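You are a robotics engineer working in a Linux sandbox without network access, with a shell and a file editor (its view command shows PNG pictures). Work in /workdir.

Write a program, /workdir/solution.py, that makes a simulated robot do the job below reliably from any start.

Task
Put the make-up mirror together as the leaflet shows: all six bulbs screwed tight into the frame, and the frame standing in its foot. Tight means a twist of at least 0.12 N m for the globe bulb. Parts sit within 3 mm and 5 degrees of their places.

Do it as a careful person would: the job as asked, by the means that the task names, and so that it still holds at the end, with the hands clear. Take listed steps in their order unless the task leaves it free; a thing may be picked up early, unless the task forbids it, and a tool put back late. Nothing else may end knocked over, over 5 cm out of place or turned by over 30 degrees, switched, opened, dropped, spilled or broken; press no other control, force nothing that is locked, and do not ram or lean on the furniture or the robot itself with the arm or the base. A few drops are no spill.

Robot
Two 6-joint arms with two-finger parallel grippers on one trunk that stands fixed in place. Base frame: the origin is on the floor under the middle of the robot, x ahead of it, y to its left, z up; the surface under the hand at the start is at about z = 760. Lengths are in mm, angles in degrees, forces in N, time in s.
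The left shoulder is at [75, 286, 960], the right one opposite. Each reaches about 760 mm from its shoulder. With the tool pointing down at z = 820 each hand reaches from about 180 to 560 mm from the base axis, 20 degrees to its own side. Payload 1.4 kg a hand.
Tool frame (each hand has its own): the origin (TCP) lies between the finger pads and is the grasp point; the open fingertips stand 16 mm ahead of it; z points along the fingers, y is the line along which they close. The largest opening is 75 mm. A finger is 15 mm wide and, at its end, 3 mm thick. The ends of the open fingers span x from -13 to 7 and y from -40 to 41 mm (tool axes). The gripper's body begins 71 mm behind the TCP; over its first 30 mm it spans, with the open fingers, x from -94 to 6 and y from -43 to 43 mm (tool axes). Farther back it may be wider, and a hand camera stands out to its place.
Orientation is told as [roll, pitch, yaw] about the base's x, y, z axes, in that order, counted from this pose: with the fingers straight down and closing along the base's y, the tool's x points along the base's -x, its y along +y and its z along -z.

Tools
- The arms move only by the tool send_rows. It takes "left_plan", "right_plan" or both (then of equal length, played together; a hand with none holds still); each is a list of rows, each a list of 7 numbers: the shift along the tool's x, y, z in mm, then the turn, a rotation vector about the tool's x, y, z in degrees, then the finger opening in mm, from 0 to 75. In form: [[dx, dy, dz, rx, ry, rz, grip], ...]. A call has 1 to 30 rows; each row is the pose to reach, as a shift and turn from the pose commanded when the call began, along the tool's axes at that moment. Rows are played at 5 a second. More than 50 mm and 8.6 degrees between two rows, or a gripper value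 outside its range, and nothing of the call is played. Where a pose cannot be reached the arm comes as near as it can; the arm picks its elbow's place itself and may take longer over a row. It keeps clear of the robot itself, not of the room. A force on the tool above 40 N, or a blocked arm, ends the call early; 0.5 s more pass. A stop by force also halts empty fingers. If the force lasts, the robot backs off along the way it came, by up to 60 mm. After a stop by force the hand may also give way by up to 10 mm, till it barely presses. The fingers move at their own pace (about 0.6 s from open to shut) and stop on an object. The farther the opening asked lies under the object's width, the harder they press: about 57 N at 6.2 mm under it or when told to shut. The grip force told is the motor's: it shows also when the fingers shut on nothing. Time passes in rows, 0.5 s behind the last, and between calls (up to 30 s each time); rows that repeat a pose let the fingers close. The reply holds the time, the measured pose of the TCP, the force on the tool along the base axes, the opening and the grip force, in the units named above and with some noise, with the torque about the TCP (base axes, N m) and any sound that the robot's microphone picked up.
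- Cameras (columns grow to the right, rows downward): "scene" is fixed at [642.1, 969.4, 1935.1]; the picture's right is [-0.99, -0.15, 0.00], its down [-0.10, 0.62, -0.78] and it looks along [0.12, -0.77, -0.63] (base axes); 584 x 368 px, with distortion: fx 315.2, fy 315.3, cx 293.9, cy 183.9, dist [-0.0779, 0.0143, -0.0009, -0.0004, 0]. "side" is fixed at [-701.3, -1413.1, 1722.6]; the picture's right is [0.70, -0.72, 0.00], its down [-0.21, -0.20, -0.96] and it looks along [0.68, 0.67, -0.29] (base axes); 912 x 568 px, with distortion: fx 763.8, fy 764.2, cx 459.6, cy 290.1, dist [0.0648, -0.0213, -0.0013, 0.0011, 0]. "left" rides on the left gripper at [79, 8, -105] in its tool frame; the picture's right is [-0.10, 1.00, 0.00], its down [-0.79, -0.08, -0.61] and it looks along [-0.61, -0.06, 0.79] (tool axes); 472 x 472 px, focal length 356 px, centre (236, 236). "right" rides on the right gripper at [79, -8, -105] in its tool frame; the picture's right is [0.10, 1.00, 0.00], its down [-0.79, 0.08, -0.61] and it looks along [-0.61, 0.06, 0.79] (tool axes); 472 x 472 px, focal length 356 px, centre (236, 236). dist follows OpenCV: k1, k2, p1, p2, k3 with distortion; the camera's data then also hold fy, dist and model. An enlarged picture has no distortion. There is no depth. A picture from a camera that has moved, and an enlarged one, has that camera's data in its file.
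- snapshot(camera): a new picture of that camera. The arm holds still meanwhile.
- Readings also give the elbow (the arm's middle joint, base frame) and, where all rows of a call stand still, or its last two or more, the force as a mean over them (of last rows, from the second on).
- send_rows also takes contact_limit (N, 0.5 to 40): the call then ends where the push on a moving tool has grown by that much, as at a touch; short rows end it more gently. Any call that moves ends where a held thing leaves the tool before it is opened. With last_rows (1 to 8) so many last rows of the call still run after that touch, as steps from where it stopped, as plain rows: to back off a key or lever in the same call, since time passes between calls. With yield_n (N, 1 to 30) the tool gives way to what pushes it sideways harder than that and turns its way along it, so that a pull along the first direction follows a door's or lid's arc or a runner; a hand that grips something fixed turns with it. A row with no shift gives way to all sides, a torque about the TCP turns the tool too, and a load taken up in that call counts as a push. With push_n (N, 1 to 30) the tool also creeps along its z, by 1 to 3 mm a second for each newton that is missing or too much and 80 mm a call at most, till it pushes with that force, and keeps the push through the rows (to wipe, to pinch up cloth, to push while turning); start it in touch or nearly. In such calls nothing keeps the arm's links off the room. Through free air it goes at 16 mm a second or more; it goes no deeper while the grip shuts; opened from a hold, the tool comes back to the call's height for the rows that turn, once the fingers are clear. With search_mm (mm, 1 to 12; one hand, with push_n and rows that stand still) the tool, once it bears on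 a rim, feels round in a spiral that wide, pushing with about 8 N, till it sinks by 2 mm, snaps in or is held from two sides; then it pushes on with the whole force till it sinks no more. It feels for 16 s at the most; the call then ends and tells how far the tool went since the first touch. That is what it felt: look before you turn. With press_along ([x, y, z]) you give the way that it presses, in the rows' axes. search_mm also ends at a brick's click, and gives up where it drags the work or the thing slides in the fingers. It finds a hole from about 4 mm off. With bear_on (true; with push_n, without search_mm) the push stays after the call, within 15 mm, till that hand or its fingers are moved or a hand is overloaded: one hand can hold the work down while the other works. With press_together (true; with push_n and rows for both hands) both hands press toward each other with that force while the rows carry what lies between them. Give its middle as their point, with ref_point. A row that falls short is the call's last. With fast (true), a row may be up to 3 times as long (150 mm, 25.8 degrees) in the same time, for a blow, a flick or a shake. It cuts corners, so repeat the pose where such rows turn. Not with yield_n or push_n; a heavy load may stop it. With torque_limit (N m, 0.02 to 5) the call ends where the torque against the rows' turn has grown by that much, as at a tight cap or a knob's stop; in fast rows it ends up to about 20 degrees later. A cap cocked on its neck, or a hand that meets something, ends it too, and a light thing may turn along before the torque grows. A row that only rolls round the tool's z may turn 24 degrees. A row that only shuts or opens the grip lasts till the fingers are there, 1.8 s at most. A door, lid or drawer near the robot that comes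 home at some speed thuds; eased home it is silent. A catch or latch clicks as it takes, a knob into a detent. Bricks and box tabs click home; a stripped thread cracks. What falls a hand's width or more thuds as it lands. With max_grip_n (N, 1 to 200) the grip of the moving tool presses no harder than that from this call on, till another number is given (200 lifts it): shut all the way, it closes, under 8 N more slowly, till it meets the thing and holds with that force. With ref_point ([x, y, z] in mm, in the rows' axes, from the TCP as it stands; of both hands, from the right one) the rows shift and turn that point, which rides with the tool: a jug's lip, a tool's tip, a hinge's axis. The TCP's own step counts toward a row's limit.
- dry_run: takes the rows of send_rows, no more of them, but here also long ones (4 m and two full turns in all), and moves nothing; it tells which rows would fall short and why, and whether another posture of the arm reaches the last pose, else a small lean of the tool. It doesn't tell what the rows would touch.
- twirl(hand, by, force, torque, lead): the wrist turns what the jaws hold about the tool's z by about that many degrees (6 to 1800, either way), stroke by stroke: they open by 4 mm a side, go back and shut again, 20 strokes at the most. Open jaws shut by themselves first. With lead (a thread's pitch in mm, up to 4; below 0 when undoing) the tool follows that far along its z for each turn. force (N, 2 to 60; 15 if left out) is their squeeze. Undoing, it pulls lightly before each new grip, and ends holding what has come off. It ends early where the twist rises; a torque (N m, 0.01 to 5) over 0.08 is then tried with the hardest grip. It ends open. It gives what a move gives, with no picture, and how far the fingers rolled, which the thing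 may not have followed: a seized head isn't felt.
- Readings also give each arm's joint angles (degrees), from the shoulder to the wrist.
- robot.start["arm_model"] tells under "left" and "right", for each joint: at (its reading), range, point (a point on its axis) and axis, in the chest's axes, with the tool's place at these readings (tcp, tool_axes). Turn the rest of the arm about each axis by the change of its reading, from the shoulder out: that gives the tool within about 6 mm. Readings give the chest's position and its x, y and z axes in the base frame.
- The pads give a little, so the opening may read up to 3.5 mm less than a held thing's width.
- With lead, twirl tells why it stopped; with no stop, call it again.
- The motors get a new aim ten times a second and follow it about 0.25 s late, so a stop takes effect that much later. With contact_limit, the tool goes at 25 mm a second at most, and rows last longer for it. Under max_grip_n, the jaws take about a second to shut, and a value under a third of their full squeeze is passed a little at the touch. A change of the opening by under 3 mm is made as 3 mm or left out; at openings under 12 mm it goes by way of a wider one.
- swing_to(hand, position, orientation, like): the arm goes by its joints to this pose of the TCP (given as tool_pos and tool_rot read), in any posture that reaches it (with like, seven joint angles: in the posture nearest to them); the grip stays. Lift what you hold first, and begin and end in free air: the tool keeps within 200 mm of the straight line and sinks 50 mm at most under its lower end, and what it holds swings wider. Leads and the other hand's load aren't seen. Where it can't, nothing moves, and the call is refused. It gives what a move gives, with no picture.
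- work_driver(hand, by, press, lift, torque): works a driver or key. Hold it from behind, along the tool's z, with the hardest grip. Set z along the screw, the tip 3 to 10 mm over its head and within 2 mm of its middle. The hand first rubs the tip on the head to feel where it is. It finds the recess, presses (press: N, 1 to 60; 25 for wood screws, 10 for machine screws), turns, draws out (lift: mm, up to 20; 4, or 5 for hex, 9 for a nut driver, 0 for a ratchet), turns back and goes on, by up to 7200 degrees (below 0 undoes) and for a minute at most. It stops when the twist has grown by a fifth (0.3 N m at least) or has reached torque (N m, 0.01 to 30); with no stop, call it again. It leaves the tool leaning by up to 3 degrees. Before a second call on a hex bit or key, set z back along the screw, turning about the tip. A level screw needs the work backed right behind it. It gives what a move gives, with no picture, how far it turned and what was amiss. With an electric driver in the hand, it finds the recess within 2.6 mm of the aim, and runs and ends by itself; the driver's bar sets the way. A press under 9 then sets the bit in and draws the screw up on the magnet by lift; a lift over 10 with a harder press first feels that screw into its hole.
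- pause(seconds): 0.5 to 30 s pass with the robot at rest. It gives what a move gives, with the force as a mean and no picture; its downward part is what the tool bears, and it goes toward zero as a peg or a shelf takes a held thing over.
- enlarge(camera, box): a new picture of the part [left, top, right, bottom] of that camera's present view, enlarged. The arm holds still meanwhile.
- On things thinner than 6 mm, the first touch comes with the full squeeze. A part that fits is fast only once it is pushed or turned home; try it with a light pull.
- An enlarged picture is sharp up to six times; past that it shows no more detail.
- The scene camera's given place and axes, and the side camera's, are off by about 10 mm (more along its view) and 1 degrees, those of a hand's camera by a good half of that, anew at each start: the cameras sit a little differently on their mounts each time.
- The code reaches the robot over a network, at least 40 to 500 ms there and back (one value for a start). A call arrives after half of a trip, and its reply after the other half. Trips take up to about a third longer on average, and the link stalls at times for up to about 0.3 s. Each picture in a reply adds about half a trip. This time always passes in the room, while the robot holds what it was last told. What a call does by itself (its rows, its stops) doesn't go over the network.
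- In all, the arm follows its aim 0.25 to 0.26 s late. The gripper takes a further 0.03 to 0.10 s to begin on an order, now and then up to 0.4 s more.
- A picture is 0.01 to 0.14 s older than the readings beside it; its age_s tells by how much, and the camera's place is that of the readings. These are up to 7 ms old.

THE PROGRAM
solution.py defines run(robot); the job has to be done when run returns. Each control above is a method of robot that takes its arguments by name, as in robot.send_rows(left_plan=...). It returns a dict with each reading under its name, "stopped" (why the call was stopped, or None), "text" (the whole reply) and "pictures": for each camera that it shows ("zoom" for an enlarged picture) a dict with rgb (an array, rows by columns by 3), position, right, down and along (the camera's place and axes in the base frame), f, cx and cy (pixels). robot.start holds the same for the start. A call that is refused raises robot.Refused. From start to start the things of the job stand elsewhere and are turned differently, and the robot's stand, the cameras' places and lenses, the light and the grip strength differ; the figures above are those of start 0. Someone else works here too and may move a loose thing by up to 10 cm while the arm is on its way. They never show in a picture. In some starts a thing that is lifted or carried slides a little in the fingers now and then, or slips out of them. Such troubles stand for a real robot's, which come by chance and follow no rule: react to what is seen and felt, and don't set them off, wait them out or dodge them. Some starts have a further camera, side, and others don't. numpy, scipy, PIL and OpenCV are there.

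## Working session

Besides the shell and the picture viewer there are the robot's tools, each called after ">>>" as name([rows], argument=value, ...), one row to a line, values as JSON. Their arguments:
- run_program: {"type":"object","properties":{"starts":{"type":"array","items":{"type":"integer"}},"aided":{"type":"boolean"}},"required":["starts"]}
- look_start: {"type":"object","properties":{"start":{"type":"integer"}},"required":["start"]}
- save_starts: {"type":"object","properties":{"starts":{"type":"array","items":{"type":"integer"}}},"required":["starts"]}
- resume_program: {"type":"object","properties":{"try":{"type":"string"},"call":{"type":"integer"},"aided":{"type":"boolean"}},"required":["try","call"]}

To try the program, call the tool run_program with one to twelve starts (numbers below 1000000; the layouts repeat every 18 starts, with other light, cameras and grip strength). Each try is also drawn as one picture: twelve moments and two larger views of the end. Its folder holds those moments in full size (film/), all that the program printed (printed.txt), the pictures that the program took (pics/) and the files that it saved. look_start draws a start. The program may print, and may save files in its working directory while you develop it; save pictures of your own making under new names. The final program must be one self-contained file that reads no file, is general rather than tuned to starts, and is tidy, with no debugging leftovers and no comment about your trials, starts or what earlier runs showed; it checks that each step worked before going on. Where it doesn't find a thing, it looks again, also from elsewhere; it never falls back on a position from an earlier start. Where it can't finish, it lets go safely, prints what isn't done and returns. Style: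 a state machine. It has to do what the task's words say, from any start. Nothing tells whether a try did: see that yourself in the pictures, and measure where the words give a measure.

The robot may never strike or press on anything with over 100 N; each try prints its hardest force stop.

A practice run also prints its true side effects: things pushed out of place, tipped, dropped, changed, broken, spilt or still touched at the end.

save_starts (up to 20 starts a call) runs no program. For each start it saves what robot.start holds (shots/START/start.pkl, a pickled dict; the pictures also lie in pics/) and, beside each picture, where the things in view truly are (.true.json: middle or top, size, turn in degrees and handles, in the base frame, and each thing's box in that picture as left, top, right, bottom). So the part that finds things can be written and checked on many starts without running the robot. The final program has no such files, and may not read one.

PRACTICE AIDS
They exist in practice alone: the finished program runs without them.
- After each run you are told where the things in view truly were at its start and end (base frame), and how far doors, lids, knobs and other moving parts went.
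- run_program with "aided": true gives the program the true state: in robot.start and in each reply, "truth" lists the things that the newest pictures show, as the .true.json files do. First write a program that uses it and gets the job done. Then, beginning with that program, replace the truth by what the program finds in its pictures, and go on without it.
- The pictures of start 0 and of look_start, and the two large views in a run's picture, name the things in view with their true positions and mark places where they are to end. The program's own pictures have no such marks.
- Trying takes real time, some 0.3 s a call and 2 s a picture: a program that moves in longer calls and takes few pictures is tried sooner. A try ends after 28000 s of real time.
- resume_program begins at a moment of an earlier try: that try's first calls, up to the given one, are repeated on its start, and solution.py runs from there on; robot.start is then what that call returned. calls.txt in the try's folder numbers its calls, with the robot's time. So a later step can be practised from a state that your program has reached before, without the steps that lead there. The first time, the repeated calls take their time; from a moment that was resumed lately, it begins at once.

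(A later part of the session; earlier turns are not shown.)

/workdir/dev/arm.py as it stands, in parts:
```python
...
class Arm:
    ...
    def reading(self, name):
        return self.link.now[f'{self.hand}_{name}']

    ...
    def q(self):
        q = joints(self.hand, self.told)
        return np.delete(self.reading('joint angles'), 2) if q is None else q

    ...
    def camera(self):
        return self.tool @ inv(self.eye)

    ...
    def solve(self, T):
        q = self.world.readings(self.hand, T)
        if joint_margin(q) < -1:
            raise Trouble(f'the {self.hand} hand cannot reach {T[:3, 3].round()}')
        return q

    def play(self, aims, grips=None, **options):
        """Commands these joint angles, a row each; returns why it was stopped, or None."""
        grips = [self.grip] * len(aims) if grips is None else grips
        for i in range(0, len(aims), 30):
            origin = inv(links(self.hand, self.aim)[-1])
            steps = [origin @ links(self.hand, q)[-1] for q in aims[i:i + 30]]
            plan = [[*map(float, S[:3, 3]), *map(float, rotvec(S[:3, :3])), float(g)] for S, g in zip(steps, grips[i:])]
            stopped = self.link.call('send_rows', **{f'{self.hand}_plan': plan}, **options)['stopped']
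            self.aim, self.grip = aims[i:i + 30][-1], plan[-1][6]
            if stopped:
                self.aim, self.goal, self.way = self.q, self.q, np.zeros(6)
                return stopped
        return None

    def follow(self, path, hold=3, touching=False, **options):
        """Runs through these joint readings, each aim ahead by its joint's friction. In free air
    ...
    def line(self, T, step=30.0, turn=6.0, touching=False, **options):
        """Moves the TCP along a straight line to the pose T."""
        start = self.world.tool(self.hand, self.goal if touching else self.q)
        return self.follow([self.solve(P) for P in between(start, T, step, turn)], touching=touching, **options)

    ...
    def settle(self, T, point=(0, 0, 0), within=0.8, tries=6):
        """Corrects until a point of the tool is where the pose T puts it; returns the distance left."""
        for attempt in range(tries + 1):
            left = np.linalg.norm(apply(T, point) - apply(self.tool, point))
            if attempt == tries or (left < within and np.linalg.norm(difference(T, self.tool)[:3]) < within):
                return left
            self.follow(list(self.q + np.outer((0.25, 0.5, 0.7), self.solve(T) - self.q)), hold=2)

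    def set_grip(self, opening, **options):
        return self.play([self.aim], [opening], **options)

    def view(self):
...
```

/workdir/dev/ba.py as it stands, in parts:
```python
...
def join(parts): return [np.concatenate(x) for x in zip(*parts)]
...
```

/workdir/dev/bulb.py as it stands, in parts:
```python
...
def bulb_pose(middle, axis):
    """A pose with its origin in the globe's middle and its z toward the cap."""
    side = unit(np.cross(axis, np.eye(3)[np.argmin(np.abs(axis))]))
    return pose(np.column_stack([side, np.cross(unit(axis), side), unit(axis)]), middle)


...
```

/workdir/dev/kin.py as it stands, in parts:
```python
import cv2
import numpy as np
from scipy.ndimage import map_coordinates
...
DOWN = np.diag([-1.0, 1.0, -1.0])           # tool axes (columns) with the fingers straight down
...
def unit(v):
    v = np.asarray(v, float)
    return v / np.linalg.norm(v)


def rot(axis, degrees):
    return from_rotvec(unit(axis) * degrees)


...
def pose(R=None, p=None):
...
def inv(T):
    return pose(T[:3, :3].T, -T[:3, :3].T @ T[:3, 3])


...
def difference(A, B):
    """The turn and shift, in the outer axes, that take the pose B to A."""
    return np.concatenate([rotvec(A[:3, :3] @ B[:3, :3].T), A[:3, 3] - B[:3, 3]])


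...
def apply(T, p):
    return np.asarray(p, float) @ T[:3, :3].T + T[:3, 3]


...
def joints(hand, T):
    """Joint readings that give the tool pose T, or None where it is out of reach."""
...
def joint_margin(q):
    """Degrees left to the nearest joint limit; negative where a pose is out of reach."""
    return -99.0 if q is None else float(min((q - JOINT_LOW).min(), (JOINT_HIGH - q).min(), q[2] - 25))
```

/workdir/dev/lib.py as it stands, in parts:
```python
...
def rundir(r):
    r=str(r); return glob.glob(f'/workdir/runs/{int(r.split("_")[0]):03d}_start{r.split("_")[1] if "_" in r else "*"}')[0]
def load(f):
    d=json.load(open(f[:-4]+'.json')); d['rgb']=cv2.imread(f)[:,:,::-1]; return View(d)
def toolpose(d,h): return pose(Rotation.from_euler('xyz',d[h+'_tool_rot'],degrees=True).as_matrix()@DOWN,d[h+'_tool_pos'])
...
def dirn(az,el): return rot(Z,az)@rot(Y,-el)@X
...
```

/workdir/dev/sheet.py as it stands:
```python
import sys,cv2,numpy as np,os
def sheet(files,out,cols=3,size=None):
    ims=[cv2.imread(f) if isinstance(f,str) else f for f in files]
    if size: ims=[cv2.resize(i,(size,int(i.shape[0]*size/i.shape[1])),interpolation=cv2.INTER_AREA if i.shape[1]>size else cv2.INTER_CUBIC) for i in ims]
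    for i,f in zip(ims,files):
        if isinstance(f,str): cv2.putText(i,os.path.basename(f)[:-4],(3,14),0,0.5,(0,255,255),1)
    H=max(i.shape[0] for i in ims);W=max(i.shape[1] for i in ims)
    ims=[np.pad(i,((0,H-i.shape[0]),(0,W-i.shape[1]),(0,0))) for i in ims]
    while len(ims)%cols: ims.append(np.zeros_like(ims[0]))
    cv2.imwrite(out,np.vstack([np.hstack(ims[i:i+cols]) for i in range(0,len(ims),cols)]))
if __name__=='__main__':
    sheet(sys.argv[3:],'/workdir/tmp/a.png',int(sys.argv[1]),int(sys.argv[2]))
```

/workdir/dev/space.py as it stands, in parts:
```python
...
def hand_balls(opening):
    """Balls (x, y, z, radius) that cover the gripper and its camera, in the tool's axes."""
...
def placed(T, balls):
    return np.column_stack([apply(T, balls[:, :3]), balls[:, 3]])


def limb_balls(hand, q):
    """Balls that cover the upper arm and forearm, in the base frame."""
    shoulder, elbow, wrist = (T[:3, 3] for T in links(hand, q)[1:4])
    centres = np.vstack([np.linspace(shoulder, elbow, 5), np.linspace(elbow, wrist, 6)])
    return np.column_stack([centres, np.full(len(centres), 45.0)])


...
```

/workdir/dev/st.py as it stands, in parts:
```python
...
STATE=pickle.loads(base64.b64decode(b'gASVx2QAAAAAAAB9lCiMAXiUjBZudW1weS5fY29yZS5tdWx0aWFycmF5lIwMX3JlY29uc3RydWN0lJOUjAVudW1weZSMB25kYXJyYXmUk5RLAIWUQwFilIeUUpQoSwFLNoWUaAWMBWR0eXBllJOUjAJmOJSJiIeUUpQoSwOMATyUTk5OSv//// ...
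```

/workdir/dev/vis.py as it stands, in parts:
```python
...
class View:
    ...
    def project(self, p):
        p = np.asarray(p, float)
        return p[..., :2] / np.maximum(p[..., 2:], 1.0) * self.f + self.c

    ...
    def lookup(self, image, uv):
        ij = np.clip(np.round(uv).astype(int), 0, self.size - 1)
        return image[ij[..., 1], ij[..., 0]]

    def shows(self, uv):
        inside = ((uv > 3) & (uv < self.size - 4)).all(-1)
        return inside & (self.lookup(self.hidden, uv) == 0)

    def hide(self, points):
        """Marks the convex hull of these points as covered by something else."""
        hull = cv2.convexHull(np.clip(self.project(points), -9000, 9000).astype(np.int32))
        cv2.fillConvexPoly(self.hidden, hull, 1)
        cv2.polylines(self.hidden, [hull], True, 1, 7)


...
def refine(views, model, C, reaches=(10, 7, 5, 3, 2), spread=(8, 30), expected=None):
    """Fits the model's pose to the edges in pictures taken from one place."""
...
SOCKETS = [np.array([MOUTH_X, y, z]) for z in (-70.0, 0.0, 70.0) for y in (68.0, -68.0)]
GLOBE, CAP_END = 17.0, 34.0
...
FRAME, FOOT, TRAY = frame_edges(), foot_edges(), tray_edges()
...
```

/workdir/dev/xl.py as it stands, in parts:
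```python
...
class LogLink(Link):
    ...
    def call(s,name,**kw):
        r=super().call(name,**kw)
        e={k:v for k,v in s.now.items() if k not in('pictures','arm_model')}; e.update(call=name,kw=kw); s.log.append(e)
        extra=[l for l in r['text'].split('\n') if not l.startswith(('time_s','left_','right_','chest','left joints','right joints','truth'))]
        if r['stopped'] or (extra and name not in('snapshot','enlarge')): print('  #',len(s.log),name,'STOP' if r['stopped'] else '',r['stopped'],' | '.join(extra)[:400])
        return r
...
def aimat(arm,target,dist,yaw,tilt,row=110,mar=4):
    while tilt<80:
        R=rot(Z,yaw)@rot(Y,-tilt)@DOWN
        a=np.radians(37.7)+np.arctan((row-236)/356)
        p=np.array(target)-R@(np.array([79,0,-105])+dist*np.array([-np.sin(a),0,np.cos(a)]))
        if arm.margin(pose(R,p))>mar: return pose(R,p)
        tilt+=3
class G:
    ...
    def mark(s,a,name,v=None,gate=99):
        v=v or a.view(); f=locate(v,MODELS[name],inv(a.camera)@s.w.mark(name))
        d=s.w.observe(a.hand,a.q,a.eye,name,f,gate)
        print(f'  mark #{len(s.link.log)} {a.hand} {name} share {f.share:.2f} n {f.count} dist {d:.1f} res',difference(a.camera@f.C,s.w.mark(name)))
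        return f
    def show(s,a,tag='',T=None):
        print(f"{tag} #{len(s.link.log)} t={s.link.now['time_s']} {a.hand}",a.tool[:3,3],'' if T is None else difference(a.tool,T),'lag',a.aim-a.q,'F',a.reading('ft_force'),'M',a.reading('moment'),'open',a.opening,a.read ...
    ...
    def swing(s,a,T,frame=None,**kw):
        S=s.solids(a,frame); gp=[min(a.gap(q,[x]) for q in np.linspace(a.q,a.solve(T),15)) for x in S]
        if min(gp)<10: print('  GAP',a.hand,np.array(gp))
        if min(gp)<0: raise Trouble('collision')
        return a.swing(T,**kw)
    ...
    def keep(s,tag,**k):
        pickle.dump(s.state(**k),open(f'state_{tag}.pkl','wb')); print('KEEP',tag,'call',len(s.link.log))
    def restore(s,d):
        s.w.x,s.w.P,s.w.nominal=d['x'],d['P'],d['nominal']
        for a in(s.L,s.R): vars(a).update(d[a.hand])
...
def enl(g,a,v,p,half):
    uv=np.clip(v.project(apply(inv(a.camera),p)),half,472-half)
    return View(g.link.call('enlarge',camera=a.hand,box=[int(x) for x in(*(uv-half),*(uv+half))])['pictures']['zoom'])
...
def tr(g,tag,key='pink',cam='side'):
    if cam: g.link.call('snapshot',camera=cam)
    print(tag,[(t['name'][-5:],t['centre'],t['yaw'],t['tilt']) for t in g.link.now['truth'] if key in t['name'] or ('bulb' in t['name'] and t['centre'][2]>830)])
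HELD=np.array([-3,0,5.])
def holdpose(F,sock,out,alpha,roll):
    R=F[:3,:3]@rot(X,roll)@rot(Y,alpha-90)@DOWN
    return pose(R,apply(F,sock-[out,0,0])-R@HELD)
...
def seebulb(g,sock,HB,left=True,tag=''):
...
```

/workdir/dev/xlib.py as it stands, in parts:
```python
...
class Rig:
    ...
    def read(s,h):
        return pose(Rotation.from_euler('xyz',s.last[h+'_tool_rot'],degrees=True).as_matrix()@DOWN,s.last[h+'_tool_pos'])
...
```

View /workdir/tmp/a.png

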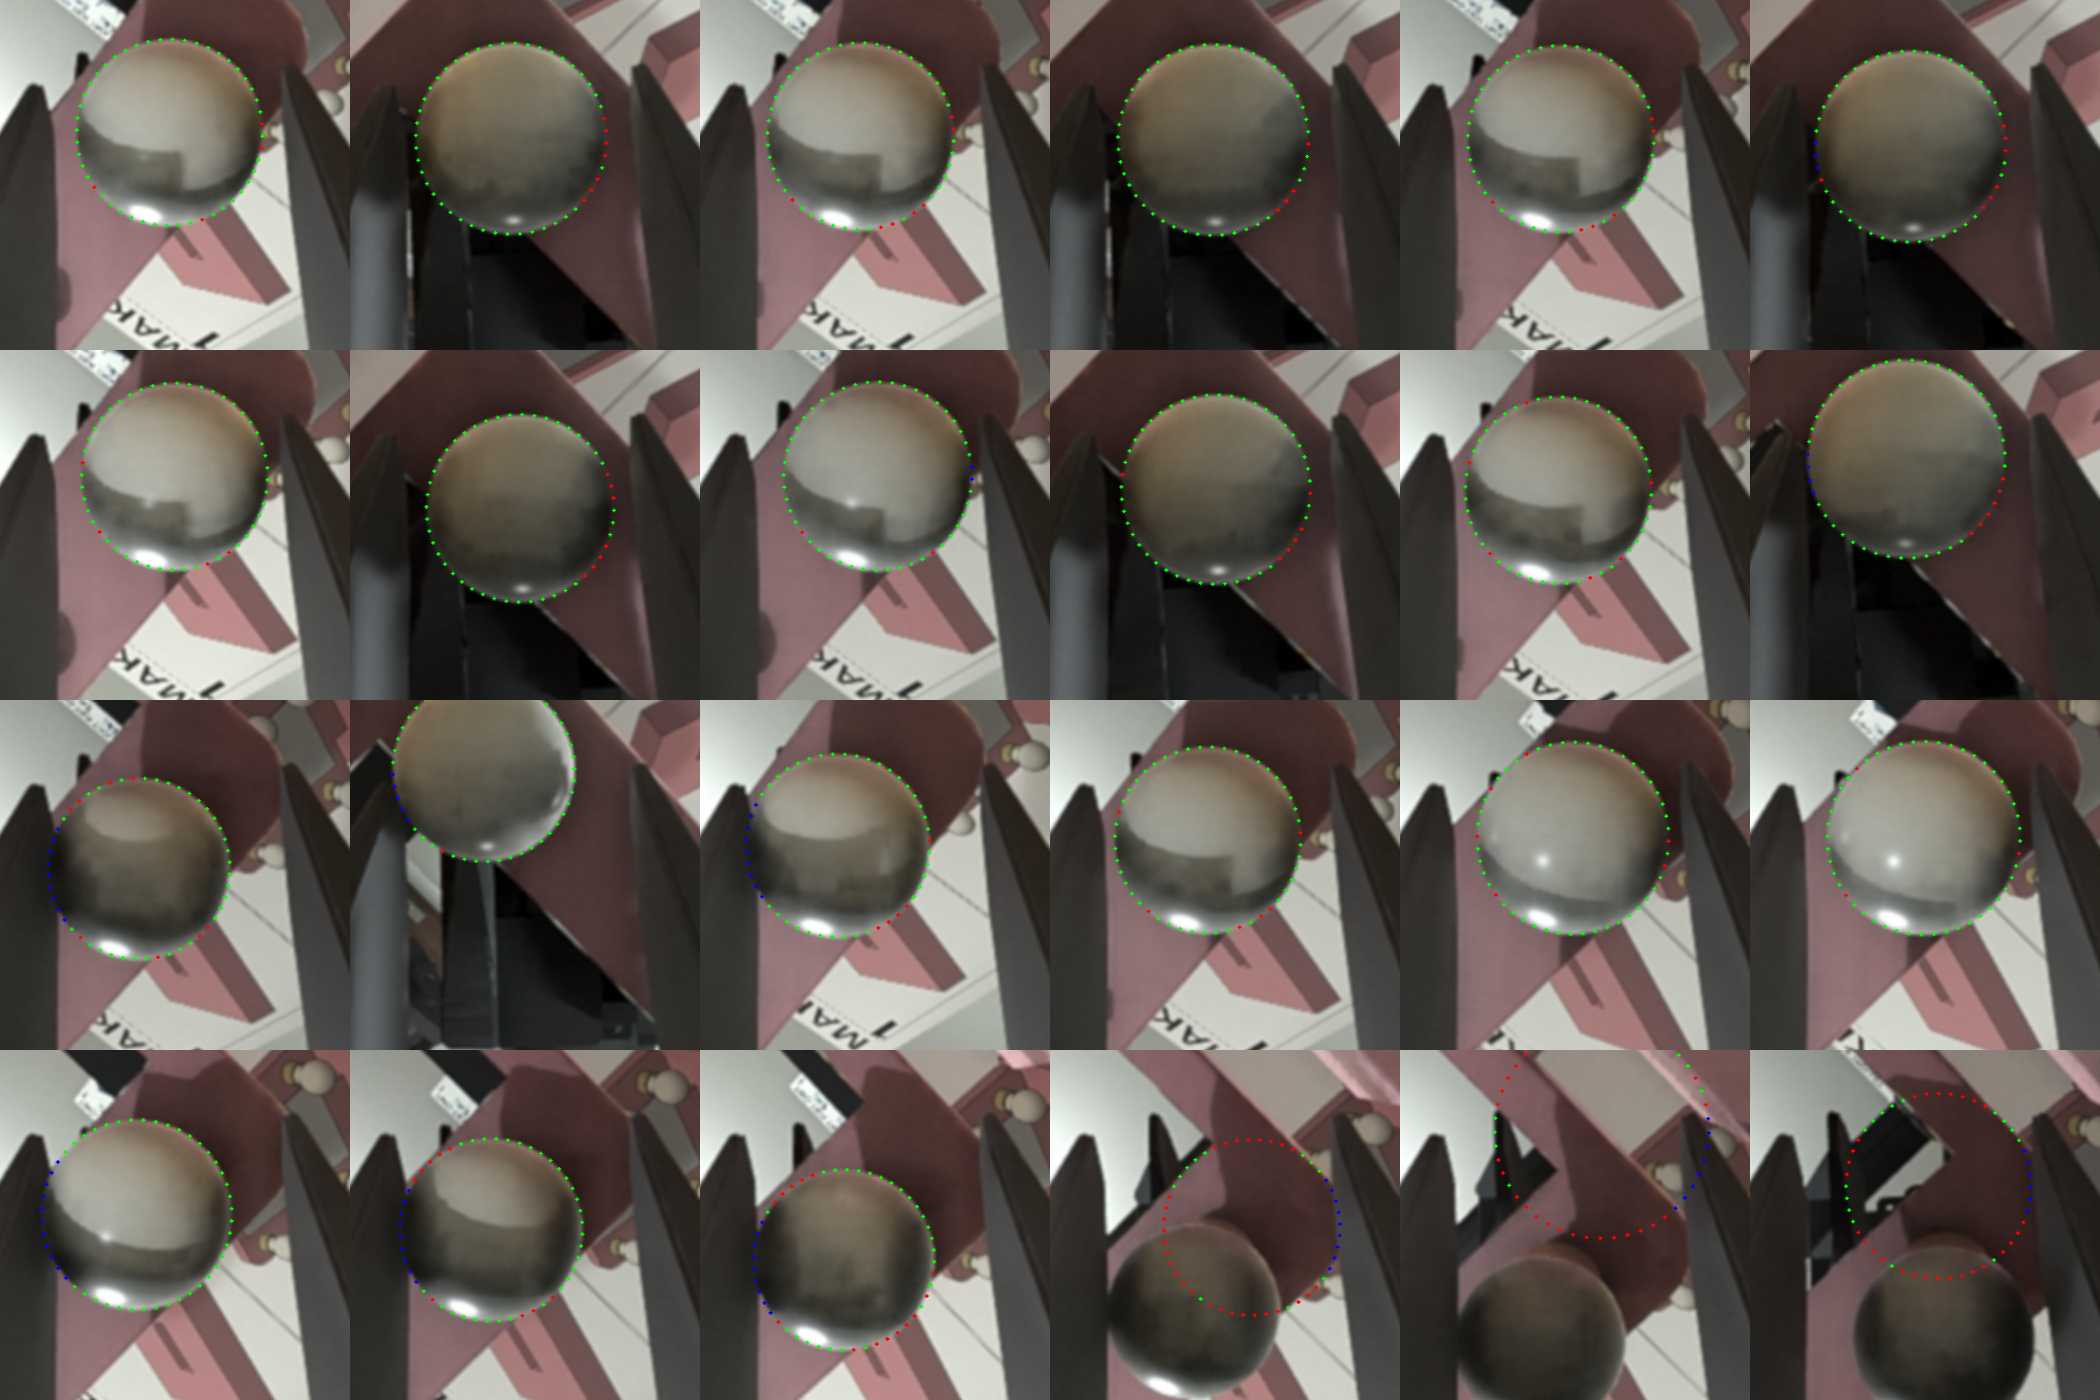

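```bash
cd /workdir/dev
cat > t3.py <<'P'
from lib import *
def rng(hand,p,alpha,lim=156):
    ok=[]
    for r in range(-100,101,5):
        R=rot(X,r)@rot(Y,alpha-90)@DOWN; q=joints(hand,pose(R,p-R@HELD))
        ok.append(q is not None and joint_margin(q)>6 and 180-lim<q[4]<lim)
    best=(0,0); i=0
    while i<len(ok):
        if ok[i]:
            j=i
            while j+1<len(ok) and ok[j+1]: j+=1
            if j-i>best[1]-best[0]: best=(i,j)
            i=j
        i+=1
    return f'{best[0]*5-100:4d}..{best[1]*5-100:<4d}' if best[1] else '    --    '
for fx,fy in((425,-120),(425,80),(525,-20),(625,-120),(625,80),(375,-200),(690,-190),(375,160)):
    print('foot',fx,fy)
    for alpha in(10,20,28,36):
        print('  a',alpha,' | '.join(' '.join(rng(h,np.array([fx-48,fy+y,926.5+z]),alpha) for y in(68,-68) for z in(-70,0,70)) for h in('left','right')))
P
python3 t3.py; python3 - <<'P'
import json,glob,numpy as np
for s in range(18):
    T={}
    for f in glob.glob(f'/workdir/shots/{s}/pics/*.true.json'):
        for t in json.load(open(f))['things']: T[(t['name'],tuple(t['centre']))]=t
    B=[np.array(k[1]) for k in T if 'board' in k[0]][0]
    print(s,B[:2],[tuple(int(x) for x in np.array(k[1])-[*B[:2],0]) for k in T if 'bulb' in k[0]],sorted(set(k[0] for k in T if not any(x in k[0] for x in('bulb','mirror')))))
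P
```

```text
foot 425 -120
  a 10  -55..5     -80..5    -100..5    -100..-25  -100..-25  -100..-25  |  -30..25    -30..60    -30..95       --      -60..0     -90..50  
  a 20  -60..20    -80..20    -95..20    -90..10   -100..10   -100..10   |  -30..45    -30..70    -30..90    -60..5     -60..30    -60..65  
  a 28  -65..30    -80..30    -95..30    -85..15    -95..10   -100..0    |  -35..55    -35..70    -35..90    -50..25    -50..50    -50..80  
  a 36  -70..45    -80..45    -95..30    -85..5     -95..0    -100..-10  |  -45..60    -45..75    -45..90    -50..55    -50..75    -50..90  
foot 425 80
  a 10     --      -25..70    -65..95    -35..20    -65..20    -95..20   |   15..85     15..100    15..100   -15..45    -15..70    -15..100 
  a 20  -25..50    -45..50    -70..50    -50..25    -70..25    -90..25   |  -10..80    -10..95    -10..100   -25..55    -25..75    -25..95  
  a 28  -40..45    -55..45    -80..45    -55..35    -75..35    -90..35   |  -30..80    -20..90    -10..100   -35..60    -35..75    -35..90  
  a 36  -55..50    -75..50    -90..50    -60..45    -75..45    -90..45   |  -20..80    -15..90     -5..100   -45..65    -45..75    -45..90  
foot 525 -20
  a 10  -45..85    -75..100  -100..100   -85..45   -100..45   -100..45   |  -55..70    -55..95    -55..100   -75..35    -95..70   -100..100 
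  a 20  -60..55    -80..55   -100..55    -80..35    -95..35   -100..35   |  -40..75    -40..90    -40..100   -65..55    -65..75    -65..95  
  a 28  -65..50    -80..50    -95..50    -80..40    -95..40   -100..30   |  -40..75    -40..90    -40..100   -55..65    -55..80    -55..95  
  a 36  -70..50    -85..50    -95..50    -85..30    -95..25   -100..10   |  -45..80    -40..90    -25..100   -50..70    -50..80    -50..95  
foot 625 -120
  a 10 -100..100  -100..100  -100..100  -100..-5   -100..-10  -100..-20  | -100..75   -100..100  -100..100   -80..55   -100..85   -100..100 
  a 20 -100..60   -100..60   -100..60   -100..-15  -100..-20  -100..-30  | -100..80   -100..100  -100..100   -90..75   -100..90   -100..100 
  a 28 -100..45   -100..35   -100..15   -100..-20  -100..-30  -100..-40  |  -65..85    -65..95    -65..100   -95..80   -100..90   -100..100 
  a 36  -95..20   -100..10   -100..-5   -100..-30  -100..-35  -100..-45  |  -55..90    -55..95    -55..100   -75..85    -75..95    -75..100 
foot 625 80
  a 10  -60..90    -90..100  -100..100   -90..100  -100..100  -100..100  |  -30..100   -25..100   -10..100  -100..95   -100..100  -100..100 
  a 20  -75..95    -90..100  -100..100   -85..85   -100..85   -100..85   |   -5..100     0..100    10..100   -70..90    -70..100   -70..100 
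  a 28  -80..95    -90..100  -100..100   -90..55   -100..55   -100..55   |    5..100    15..100    25..100   -55..90    -55..100   -55..100 
  a 36  -85..65    -95..65   -100..65    -90..55   -100..45   -100..25   |   15..100    20..100    30..100   -40..95    -30..100   -10..100 
foot 375 -200
  a 10  -75..-50   -90..-50  -100..-50      --         --         --     |  -25..-10   -25..10    -25..50       --         --      -35..25  
  a 20  -75..0     -85..0    -100..0    -100..-10  -100..-15  -100..-20  |  -30..5     -30..25    -30..60       --         --      -75..55  
  a 28  -75..25    -85..25   -100..20   -100..-10  -100..-15  -100..-25  |  -35..15    -35..40    -35..65       --      -60..30    -60..70  
  a 36  -75..25    -85..20    -95..10    -95..-15  -100..-20  -100..-30  |  -45..30    -45..50    -45..70    -55..-10   -55..60    -55..70  
foot 690 -190
  a 10 -100..5    -100..0    -100..-10      --         --         --     | -100..100  -100..100  -100..100  -100..90   -100..100  -100..100 
  a 20 -100..-10  -100..-15  -100..-30      --         --         --     | -100..95   -100..100  -100..100  -100..95   -100..100  -100..100 
  a 28 -100..-20  -100..-25  -100..-40      --         --         --     | -100..100  -100..100  -100..100  -100..95   -100..100  -100..100 
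  a 36 -100..-30  -100..-35  -100..-45      --         --         --     |  -70..100   -70..100   -70..100  -100..100  -100..100  -100..100 
foot 375 160
  a 10     --         --      -25..60    -10..15    -35..15    -65..15   |     --         --         --       40..65     40..85     40..100 
  a 20     --       10..55    -50..55    -30..25    -40..25    -65..25   |    5..95      5..100     5..100    -5..65     -5..80     -5..95  
  a 28   25..50    -25..50    -65..50    -30..35    -45..35    -70..35   |    0..90      5..100    15..100   -30..70    -30..80    -30..95  
  a 36   -5..50    -50..50    -75..50    -40..45    -55..45    -75..45   |    5..90     10..95     15..100   -35..70    -30..80    -20..95  
0 [415. -70.] [(2, 391, 782), (-100, 192, 783), (-95, 349, 785), (84, 204, 783), (-34, 13, 786), (-98, 11, 786)] []
1 [465.  30.] [(-29, 340, 783), (-108, 72, 783), (-87, 1, 786), (81, 305, 789), (-15, -31, 786), (93, 150, 783)] []
2 [515.  30.] [(-111, 11, 783), (-15, 356, 783), (-115, 146, 785), (-88, 286, 785), (-38, 28, 786), (-55, 100, 786)] []
3 [515. -20.] [(43, 377, 783), (-114, 226, 782), (-111, 163, 786), (-118, 282, 786), (-60, -64, 786), (-78, 93, 786)] []
4 [515.  30.] [(-70, 368, 783), (59, 335, 783), (-106, 129, 786), (-117, 12, 786), (-115, 265, 785), (103, 127, 783)] []
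5 [ 465. -120.] [(-52, 386, 783), (-114, 266, 783), (-64, -18, 785), (-66, 81, 786), (-112, 161, 786), (80, 195, 783)] []
6 [465. -20.] [(-132, 179, 780), (-84, 116, 783), (-73, 372, 786), (-90, 275, 786), (36, 109, 786), (-48, -19, 786)] []
7 [415.  30.] [(-92, 211, 783), (-105, 60, 783), (-104, 306, 786), (80, 372, 786), (-30, 373, 786), (-31, -28, 786)] []
8 [415. -70.] [(-133, 269, 780), (-52, 107, 783), (-60, 42, 786), (-87, 198, 785), (44, 389, 786), (-122, -29, 785)] []
9 [415. -20.] [(76, 116, 783), (-103, 153, 783), (51, 360, 786), (-103, -6, 785), (-89, 327, 783), (-71, 91, 786)] []Traceback (most recent call last):
  File "<stdin>", line 6, in <module>
IndexError: list index out of range
```

```bash
cd /workdir/dev; python3 - <<'P'
s=open('vis.py').read()
s=s.replace('''    def hide(self, points):''','''    @cached_property
    def slopes(self):
        """Products of the colour slopes across and down the picture, summed over the colours."""
        image = cv2.GaussianBlur(np.sqrt(self.rgb + 8), (0, 0), 1.0)
        du, dv = cv2.Sobel(image, cv2.CV_32F, 1, 0) / 8, cv2.Sobel(image, cv2.CV_32F, 0, 1) / 8
        return np.stack([(du * du).sum(-1), (du * dv).sum(-1), (dv * dv).sum(-1)], -1)

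    def edginess(self, uv, n):
        """From 0 to 1, how clearly an edge with the normal n passes through each of these pixels."""
        g = self.lookup(self.slopes, uv)
        across = g[..., 0] * n[..., 0] ** 2 + 2 * g[..., 1] * n[..., 0] * n[..., 1] + g[..., 2] * n[..., 1] ** 2
        total = g[..., 0] + g[..., 2]
        return np.maximum(4 * across - 3 * total, 0) / (total + 0.02)

    def hide(self, points):''')
open('vis.py','w').write(s)
s=open('kin.py').read()
s=s.replace("import cv2\n","import heapq\nfrom functools import cached_property, lru_cache\n\nimport cv2\n",1)
open('kin.py','w').write(s)
s=open('bulb.py').read()
s+='''

def roundness(view, middles, count=32):
    """How well the outlines of globes at these places, in the camera's axes, meet edges."""
    distance = np.linalg.norm(middles, axis=1)[:, None, None]
    toward = middles[:, None] / distance
    side = np.cross(toward, Y)
    side /= np.linalg.norm(side, axis=-1, keepdims=True)
    a = np.arange(count)[:, None] * 2 * np.pi / count
    rim = (np.cos(a) * side + np.sin(a) * np.cross(toward, side)) * GLOBE / np.sqrt(1 - (GLOBE / distance) ** 2)
    uv = view.project(middles[:, None] + rim)
    t = np.roll(uv, -1, 1) - np.roll(uv, 1, 1)
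    n = t[..., ::-1] * [1, -1] / (np.linalg.norm(t, axis=-1, keepdims=True) + 1e-9)
    shown = view.shows(uv)
    return (view.edginess(uv, n) * shown).sum(1) / np.maximum(shown.sum(1), 0.6 * count)


def find_globe(view, near, across, deep):
    """The roundest place, and its roundness, within so many mm of a point in the camera's axes."""
    axes = bulb_pose(near, near)[:3, :3]
    for half, count in ((across, int(across * view.f / near[2]) + 3), (near[2] / view.f * 2, 9)):
        s = np.linspace(-half, half, count)
        middles = near + np.stack(np.meshgrid(s, s, np.linspace(-deep, deep, 7)), -1).reshape(-1, 3) @ axes.T
        score = roundness(view, middles)
        near, deep = middles[score.argmax()], deep / 3
    return near, score.max()
'''
open('bulb.py','w').write(s)
s=open('arm.py').read()
s=s.replace('''            stopped = self.link.call('send_rows', **{f'{self.hand}_plan': plan}, **options)['stopped']
            self.aim, self.grip = aims[i:i + 30][-1], plan[-1][6]
            if stopped:
                self.aim, self.goal, self.way = self.q, self.q, np.zeros(6)
                return stopped
        return None
''','''            reply = self.link.call('send_rows', **{f'{self.hand}_plan': plan}, **options)
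            self.aim, self.grip = aims[i:i + 30][-1], plan[-1][6]
            if reply['stopped']:
                self.aim, self.goal, self.way = self.q, self.q, np.zeros(6)
                return reply['stopped']
            if 'short by' in reply['text']:
                self.relax()
                return 'the arm fell short'
        return None

    def relax(self):
        """Makes the present pose the commanded one."""
        self.aim, self.goal, self.way, self.sag = self.q, self.q, np.zeros(6), np.zeros(6)
        self.link.call('swing_to', hand=self.hand, position=self.reading('tool_pos'), orientation=self.reading('tool_rot'))
''')
open('arm.py','w').write(s)
P
./res.sh 16 before; cat > e12.py <<'P'
def main(g):
    L,R,w=g.L,g.R,g.w
    g.restore(STATE); F=w.mark('frame'); HB=STATE['HB']; sock=SOCKETS[5]
    r0,r1=-65,5
    def at(out,roll,d=(0,0,0)):
        Bm=F@pose(rot(X,roll),sock+[-out,0,0]+d)
        z=HB[:3,2]; y=unit(Y-z*z[1])
        return Bm@inv(pose(np.column_stack([z,y,np.cross(z,y)]),HB[:3,3]))
    L.line(holdpose(F,SOCKETS[0],110,28,-30))
    g.swing(R,aimat(R,apply(F,sock-[20,0,0]),330,75,70,row=110),F); g.mark(R,'frame')
    g.swing(L,at(110,r1),F)
    for r in(r1,r0):
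        w.P[:6,:6]+=np.eye(6)*.04
        L.line(at(48,r),step=15); g.mark(L,'frame'); g.mark(R,'frame'); F=w.mark('frame')
        B,_=seebulb(g,sock,HB); HB=inv(L.tool)@F@B; print('HB',HB[:3,2],HB[:3,3])
    tip=apply(HB,(0,0,34))
    for out in(39,38):
        L.line(at(out,r0),step=4,turn=4); L.settle(at(out,r0),tip,.6)
        B,_=seebulb(g,sock,HB); HB=inv(L.tool)@F@B
    L.settle(at(37,r0),tip,.6); g.keep('hover',HB=HB)
    def see(tag,T):
        g.show(L,tag,T)
        v=R.view(); z=enl(g,R,v,apply(F,sock-[18,0,0]),55); f=refine([v],FRAME,inv(R.camera)@F)
        print('     frame',difference(R.camera@f.C,F),'socket',apply(inv(F)@R.camera@f.C,sock)-sock); tr(g,'    ',cam=None)
    for out in(31,27,23,20,18):
        L.line(at(out,r0),step=1.5,touching=True); see(f'out{out}',at(out,r0))
    g.keep('pushed',HB=HB)
    L.follow([L.solve(at(18,r)) for r in np.linspace(r0,r1,15)[1:]],touching=True); see('turn',at(18,r1))
    g.keep('turned',HB=HB)
    for out in(29,35,30):
        L.line(at(out,r1),step=1.5,touching=True); see(f'out{out}',at(out,r1))
    L.set_grip(44); see('open',at(30,r1))
P
./mk.sh kin.py vis.py bulb.py space.py world.py arm.py xl.py st.py e12.py
```

```text
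(no output)
```

>>> resume_program(try="016_start0", call=142, aided=true)

```text
start 0: the program crashed; ended at 200 s after 1 calls; force stops 0; side effects: glam bulb0 is still touched; picture: runs/020_start0/film.png
truly, at the start (base frame, mm): pink mirror frame middle [415.0, -308.0, 818.0], turned 180.0 degrees; globe bulb middle [417.0, 321.0, 782.0], turned 10.0 degrees; globe bulb middle [315.0, 122.0, 783.0], turned -58.0 degrees; globe bulb middle [320.0, 279.0, 785.0], turned 38.0 degrees; globe bulb middle [499.0, 134.0, 783.0], turned 52.0 degrees; globe bulb middle [381.0, -57.0, 786.0], turned 96.0 degrees; globe bulb middle [317.0, -59.0, 786.0], turned -93.0 degrees; mirror kit board middle [415.0, -70.0, 782.0], turned -90.0 degrees; pink mirror foot middle [475.0, -70.0, 785.0], turned -90.0 degrees; mirror kit leaflet middle [643.0, -70.0, 893.0], turned -90.0 degrees
truly, at the end (base frame, mm): pink mirror frame middle [467.0, -70.0, 904.0], turned -90.0 degrees; globe bulb middle [355.0, -3.0, 852.0], turned 72.0 degrees; globe bulb middle [315.0, 122.0, 783.0], turned -58.0 degrees; globe bulb middle [320.0, 279.0, 785.0], turned 38.0 degrees; globe bulb middle [499.0, 134.0, 783.0], turned 52.0 degrees; globe bulb middle [381.0, -57.0, 786.0], turned 96.0 degrees; globe bulb middle [317.0, -59.0, 786.0], turned -93.0 degrees; mirror kit board middle [415.0, -70.0, 782.0], turned -90.0 degrees; pink mirror foot middle [476.0, -70.0, 785.0], turned -90.0 degrees; mirror kit leaflet middle [643.0, -70.0, 893.0], turned -90.0 degrees; eye pencil middle [769.0, -168.0, 835.0], turned -89.0 degrees
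KEEP end call 1
Traceback (most recent call last):
  File "solution.py", line 812, in run
    try: main(g)
         ~~~~^^^
  File "solution.py", line 852, in main
    g.swing(R,aimat(R,apply(F,sock-[20,0,0]),330,75,70,row=110),F); g.mark(R,'frame')
    ~~~~~~~^^^^^^^^^^^^^^^^^^^^^^^^^^^^^^^^^^^^^^^^^^^^^^^^^^^^^^^
  File "solution.py", line 793, in swing
    S=s.solids(a,frame); gp=[min(a.gap(q,[x]) for q in np.linspace(a.q,a.solve(T),15)) for x in S]
                                                                       ~~~~~~~^^^
  File "solution.py", line 683, in solve
    q = self.world.readings(self.hand, T)
  File "solution.py", line 569, in readings
    q = joints(hand, inv(base) @ T @ inv(tip))
                     ~~~~~~~~~~^~~
ValueError: matmul: Input operand 1 does not have enough dimensions (has 0, gufunc core with signature (n?,k),(k,m?)->(n?,m?) requires 1)
```

```bash
cd /workdir/dev; cat > t4.py <<'P'
from lib import *
def look(target,az,el,dist,row=110,spin=0):
    a=np.radians(37.7)+np.arctan((row-236)/356)
    u=dirn(az,el); R=rot(u,spin)@rot(Z,az)@rot(Y,-(90+el-np.degrees(a)))@DOWN
    return pose(R,target-u*dist-R@[79,0,-105])
for fx,fy in((425,-120),(425,80),(625,-120),(625,80)):
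  for y in(68,-68):
    for z in(-70,70):
        p=np.array([fx-35,fy+y,926.5+z]); s=f'{fx} {fy} y{y} z{z}: '
        for az in(50,65,80):
            for el in(-10,-25,-40):
                ok=[d for d in(250,300,350,400) if joint_margin(joints('right',look(p,az,el,d)))>4]
                s+=f'{az}/{el}:'+''.join(str(d//50) for d in ok).ljust(5)
        print(s)
P
python3 t4.py
```

```text
425 -120 y68 z-70: 50/-10:5678 50/-25:5678 50/-40:5678 65/-10:5678 65/-25:5678 65/-40:5678 80/-10:567  80/-25:5678 80/-40:567  
425 -120 y68 z70: 50/-10:567  50/-25:5678 50/-40:56   65/-10:567  65/-25:567  65/-40:5    80/-10:56   80/-25:5    80/-40:     
425 -120 y-68 z-70: 50/-10:56   50/-25:567  50/-40:567  65/-10:56   65/-25:567  65/-40:567  80/-10:     80/-25:56   80/-40:56   
425 -120 y-68 z70: 50/-10:5    50/-25:56   50/-40:5    65/-10:5    65/-25:5    65/-40:     80/-10:     80/-25:     80/-40:     
425 80 y68 z-70: 50/-10:5678 50/-25:5678 50/-40:5678 65/-10:5678 65/-25:5678 65/-40:5678 80/-10:5678 80/-25:5678 80/-40:5678 
425 80 y68 z70: 50/-10:5678 50/-25:5678 50/-40:     65/-10:5678 65/-25:5678 65/-40:     80/-10:5678 80/-25:5678 80/-40:     
425 80 y-68 z-70: 50/-10:5678 50/-25:5678 50/-40:5678 65/-10:5678 65/-25:5678 65/-40:5678 80/-10:5678 80/-25:5678 80/-40:5678 
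425 80 y-68 z70: 50/-10:5678 50/-25:5678 50/-40:56   65/-10:5678 65/-25:5678 65/-40:5    80/-10:567  80/-25:56   80/-40:     
625 -120 y68 z-70: 50/-10:5678 50/-25:5678 50/-40:5678 65/-10:5678 65/-25:5678 65/-40:6    80/-10:567  80/-25:56   80/-40:     
625 -120 y68 z70: 50/-10:5678 50/-25:5678 50/-40:     65/-10:5678 65/-25:     65/-40:     80/-10:     80/-25:     80/-40:     
625 -120 y-68 z-70: 50/-10:5678 50/-25:5678 50/-40:5678 65/-10:567  65/-25:567  65/-40:5    80/-10:     80/-25:     80/-40:     
625 -120 y-68 z70: 50/-10:5678 50/-25:56   50/-40:     65/-10:5    65/-25:     65/-40:     80/-10:     80/-25:     80/-40:     
625 80 y68 z-70: 50/-10:5678 50/-25:5678 50/-40:     65/-10:5678 65/-25:5678 65/-40:     80/-10:5678 80/-25:     80/-40:     
625 80 y68 z70: 50/-10:5678 50/-25:78   50/-40:     65/-10:5678 65/-25:     65/-40:     80/-10:     80/-25:     80/-40:     
625 80 y-68 z-70: 50/-10:5678 50/-25:5678 50/-40:5678 65/-10:5678 65/-25:5678 65/-40:     80/-10:5678 80/-25:567  80/-40:     
625 80 y-68 z70: 50/-10:5678 50/-25:5678 50/-40:     65/-10:5678 65/-25:     65/-40:     80/-10:     80/-25:     80/-40:     
```

```bash
cd /workdir/dev; cat > t5.py <<'P'
from lib import *
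L=pickle.load(open(rundir(17)+'/log.pkl','rb'))
e=L[28]
B={h:np.vstack([placed(toolpose(e,h),hand_balls(e[h+'_opening'])),limb_balls(h,joints(h,toolpose(e,h)))]) for h in('left','right')}
d=np.linalg.norm(B['left'][:,None,:3]-B['right'][:,:3],axis=-1)-B['left'][:,3:]-B['right'][:,3]
i,j=np.unravel_index(d.argmin(),d.shape); print(d.min(),i,j,len(B['left']),B['left'][i],B['right'][j])
P
python3 t5.py; python3 - <<'P'
import json,glob,numpy as np
for s in range(10,18):
    T={}
    for f in glob.glob(f'/workdir/shots/{s}/pics/*.true.json'):
        for t in json.load(open(f))['things']: T[(t['name'],tuple(t['centre']))]=t
    B=[np.array(k[1]) for k in T if 'board' in k[0]]
    if not B: print(s,list(T)); continue
    B=B[0]
    print(s,B[:2],[tuple(int(x) for x in np.array(k[1])-[*B[:2],0]) for k in T if 'bulb' in k[0]],[tuple(int(x) for x in np.array(k[1])-[*B[:2],0]) for k in T if 'leaf' in k[0]])
P
python3 -c "
from sheet import sheet
sheet([f'/workdir/shots/{s}/pics/000_scene.png' for s in range(0,18,2)],'/workdir/tmp/a.png',3,584)"
```

```text
36.22446452542009 54 0 82 [362.23 -75.29 962.85  16.  ] [ 329.43 -115.02  979.78    2.  ]
10 [('pink mirror frame', (565.0, -258.0, 818.0)), ('globe bulb', (631.0, 322.0, 783.0)), ('globe bulb', (519.0, 362.0, 783.0)), ('globe bulb', (452.0, 229.0, 783.0)), ('globe bulb', (469.0, -94.0, 786.0)), ('globe bulb', (422.0, 84.0, 774.0)), ('globe bulb', (481.0, 282.0, 786.0))]
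11 [415.  30.] [(110, 303, 783), (83, 365, 783), (-7, 368, 785), (-116, 323, 785), (-84, 138, 785), (-53, 42, 786)] [(228, 0, 893)]
12 [415. -20.] [(-53, 90, 783), (-99, 290, 783), (-35, 6, 786), (-50, -57, 786), (15, 114, 789), (45, 384, 786)] [(228, 0, 893)]
13 [515.  30.] [(-11, -23, 783), (-33, 350, 783), (-122, 58, 786), (-85, 255, 786), (-88, 164, 783), (-33, 57, 785)] []
14 [515.  30.] [(-13, 33, 783), (-107, 129, 783), (-98, 273, 786), (-8, 349, 783), (-110, -50, 786), (-34, 110, 786)] []
15 [515. -20.] [(-102, 99, 783), (-94, -1, 783), (-34, 160, 800), (-31, -33, 785), (-94, 354, 786), (-84, 216, 786)] []
16 [465. -70.] [(4, 383, 783), (100, 328, 783), (-91, 167, 784), (-45, 112, 788), (-88, 293, 786), (-57, -28, 786)] [(228, 0, 893)]
17 [365.  80.] [(-29, 342, 783), (97, 173, 783), (-90, 24, 785), (-107, -42, 786), (-38, -32, 785), (-32, 24, 785)] [(228, 0, 893)]
```

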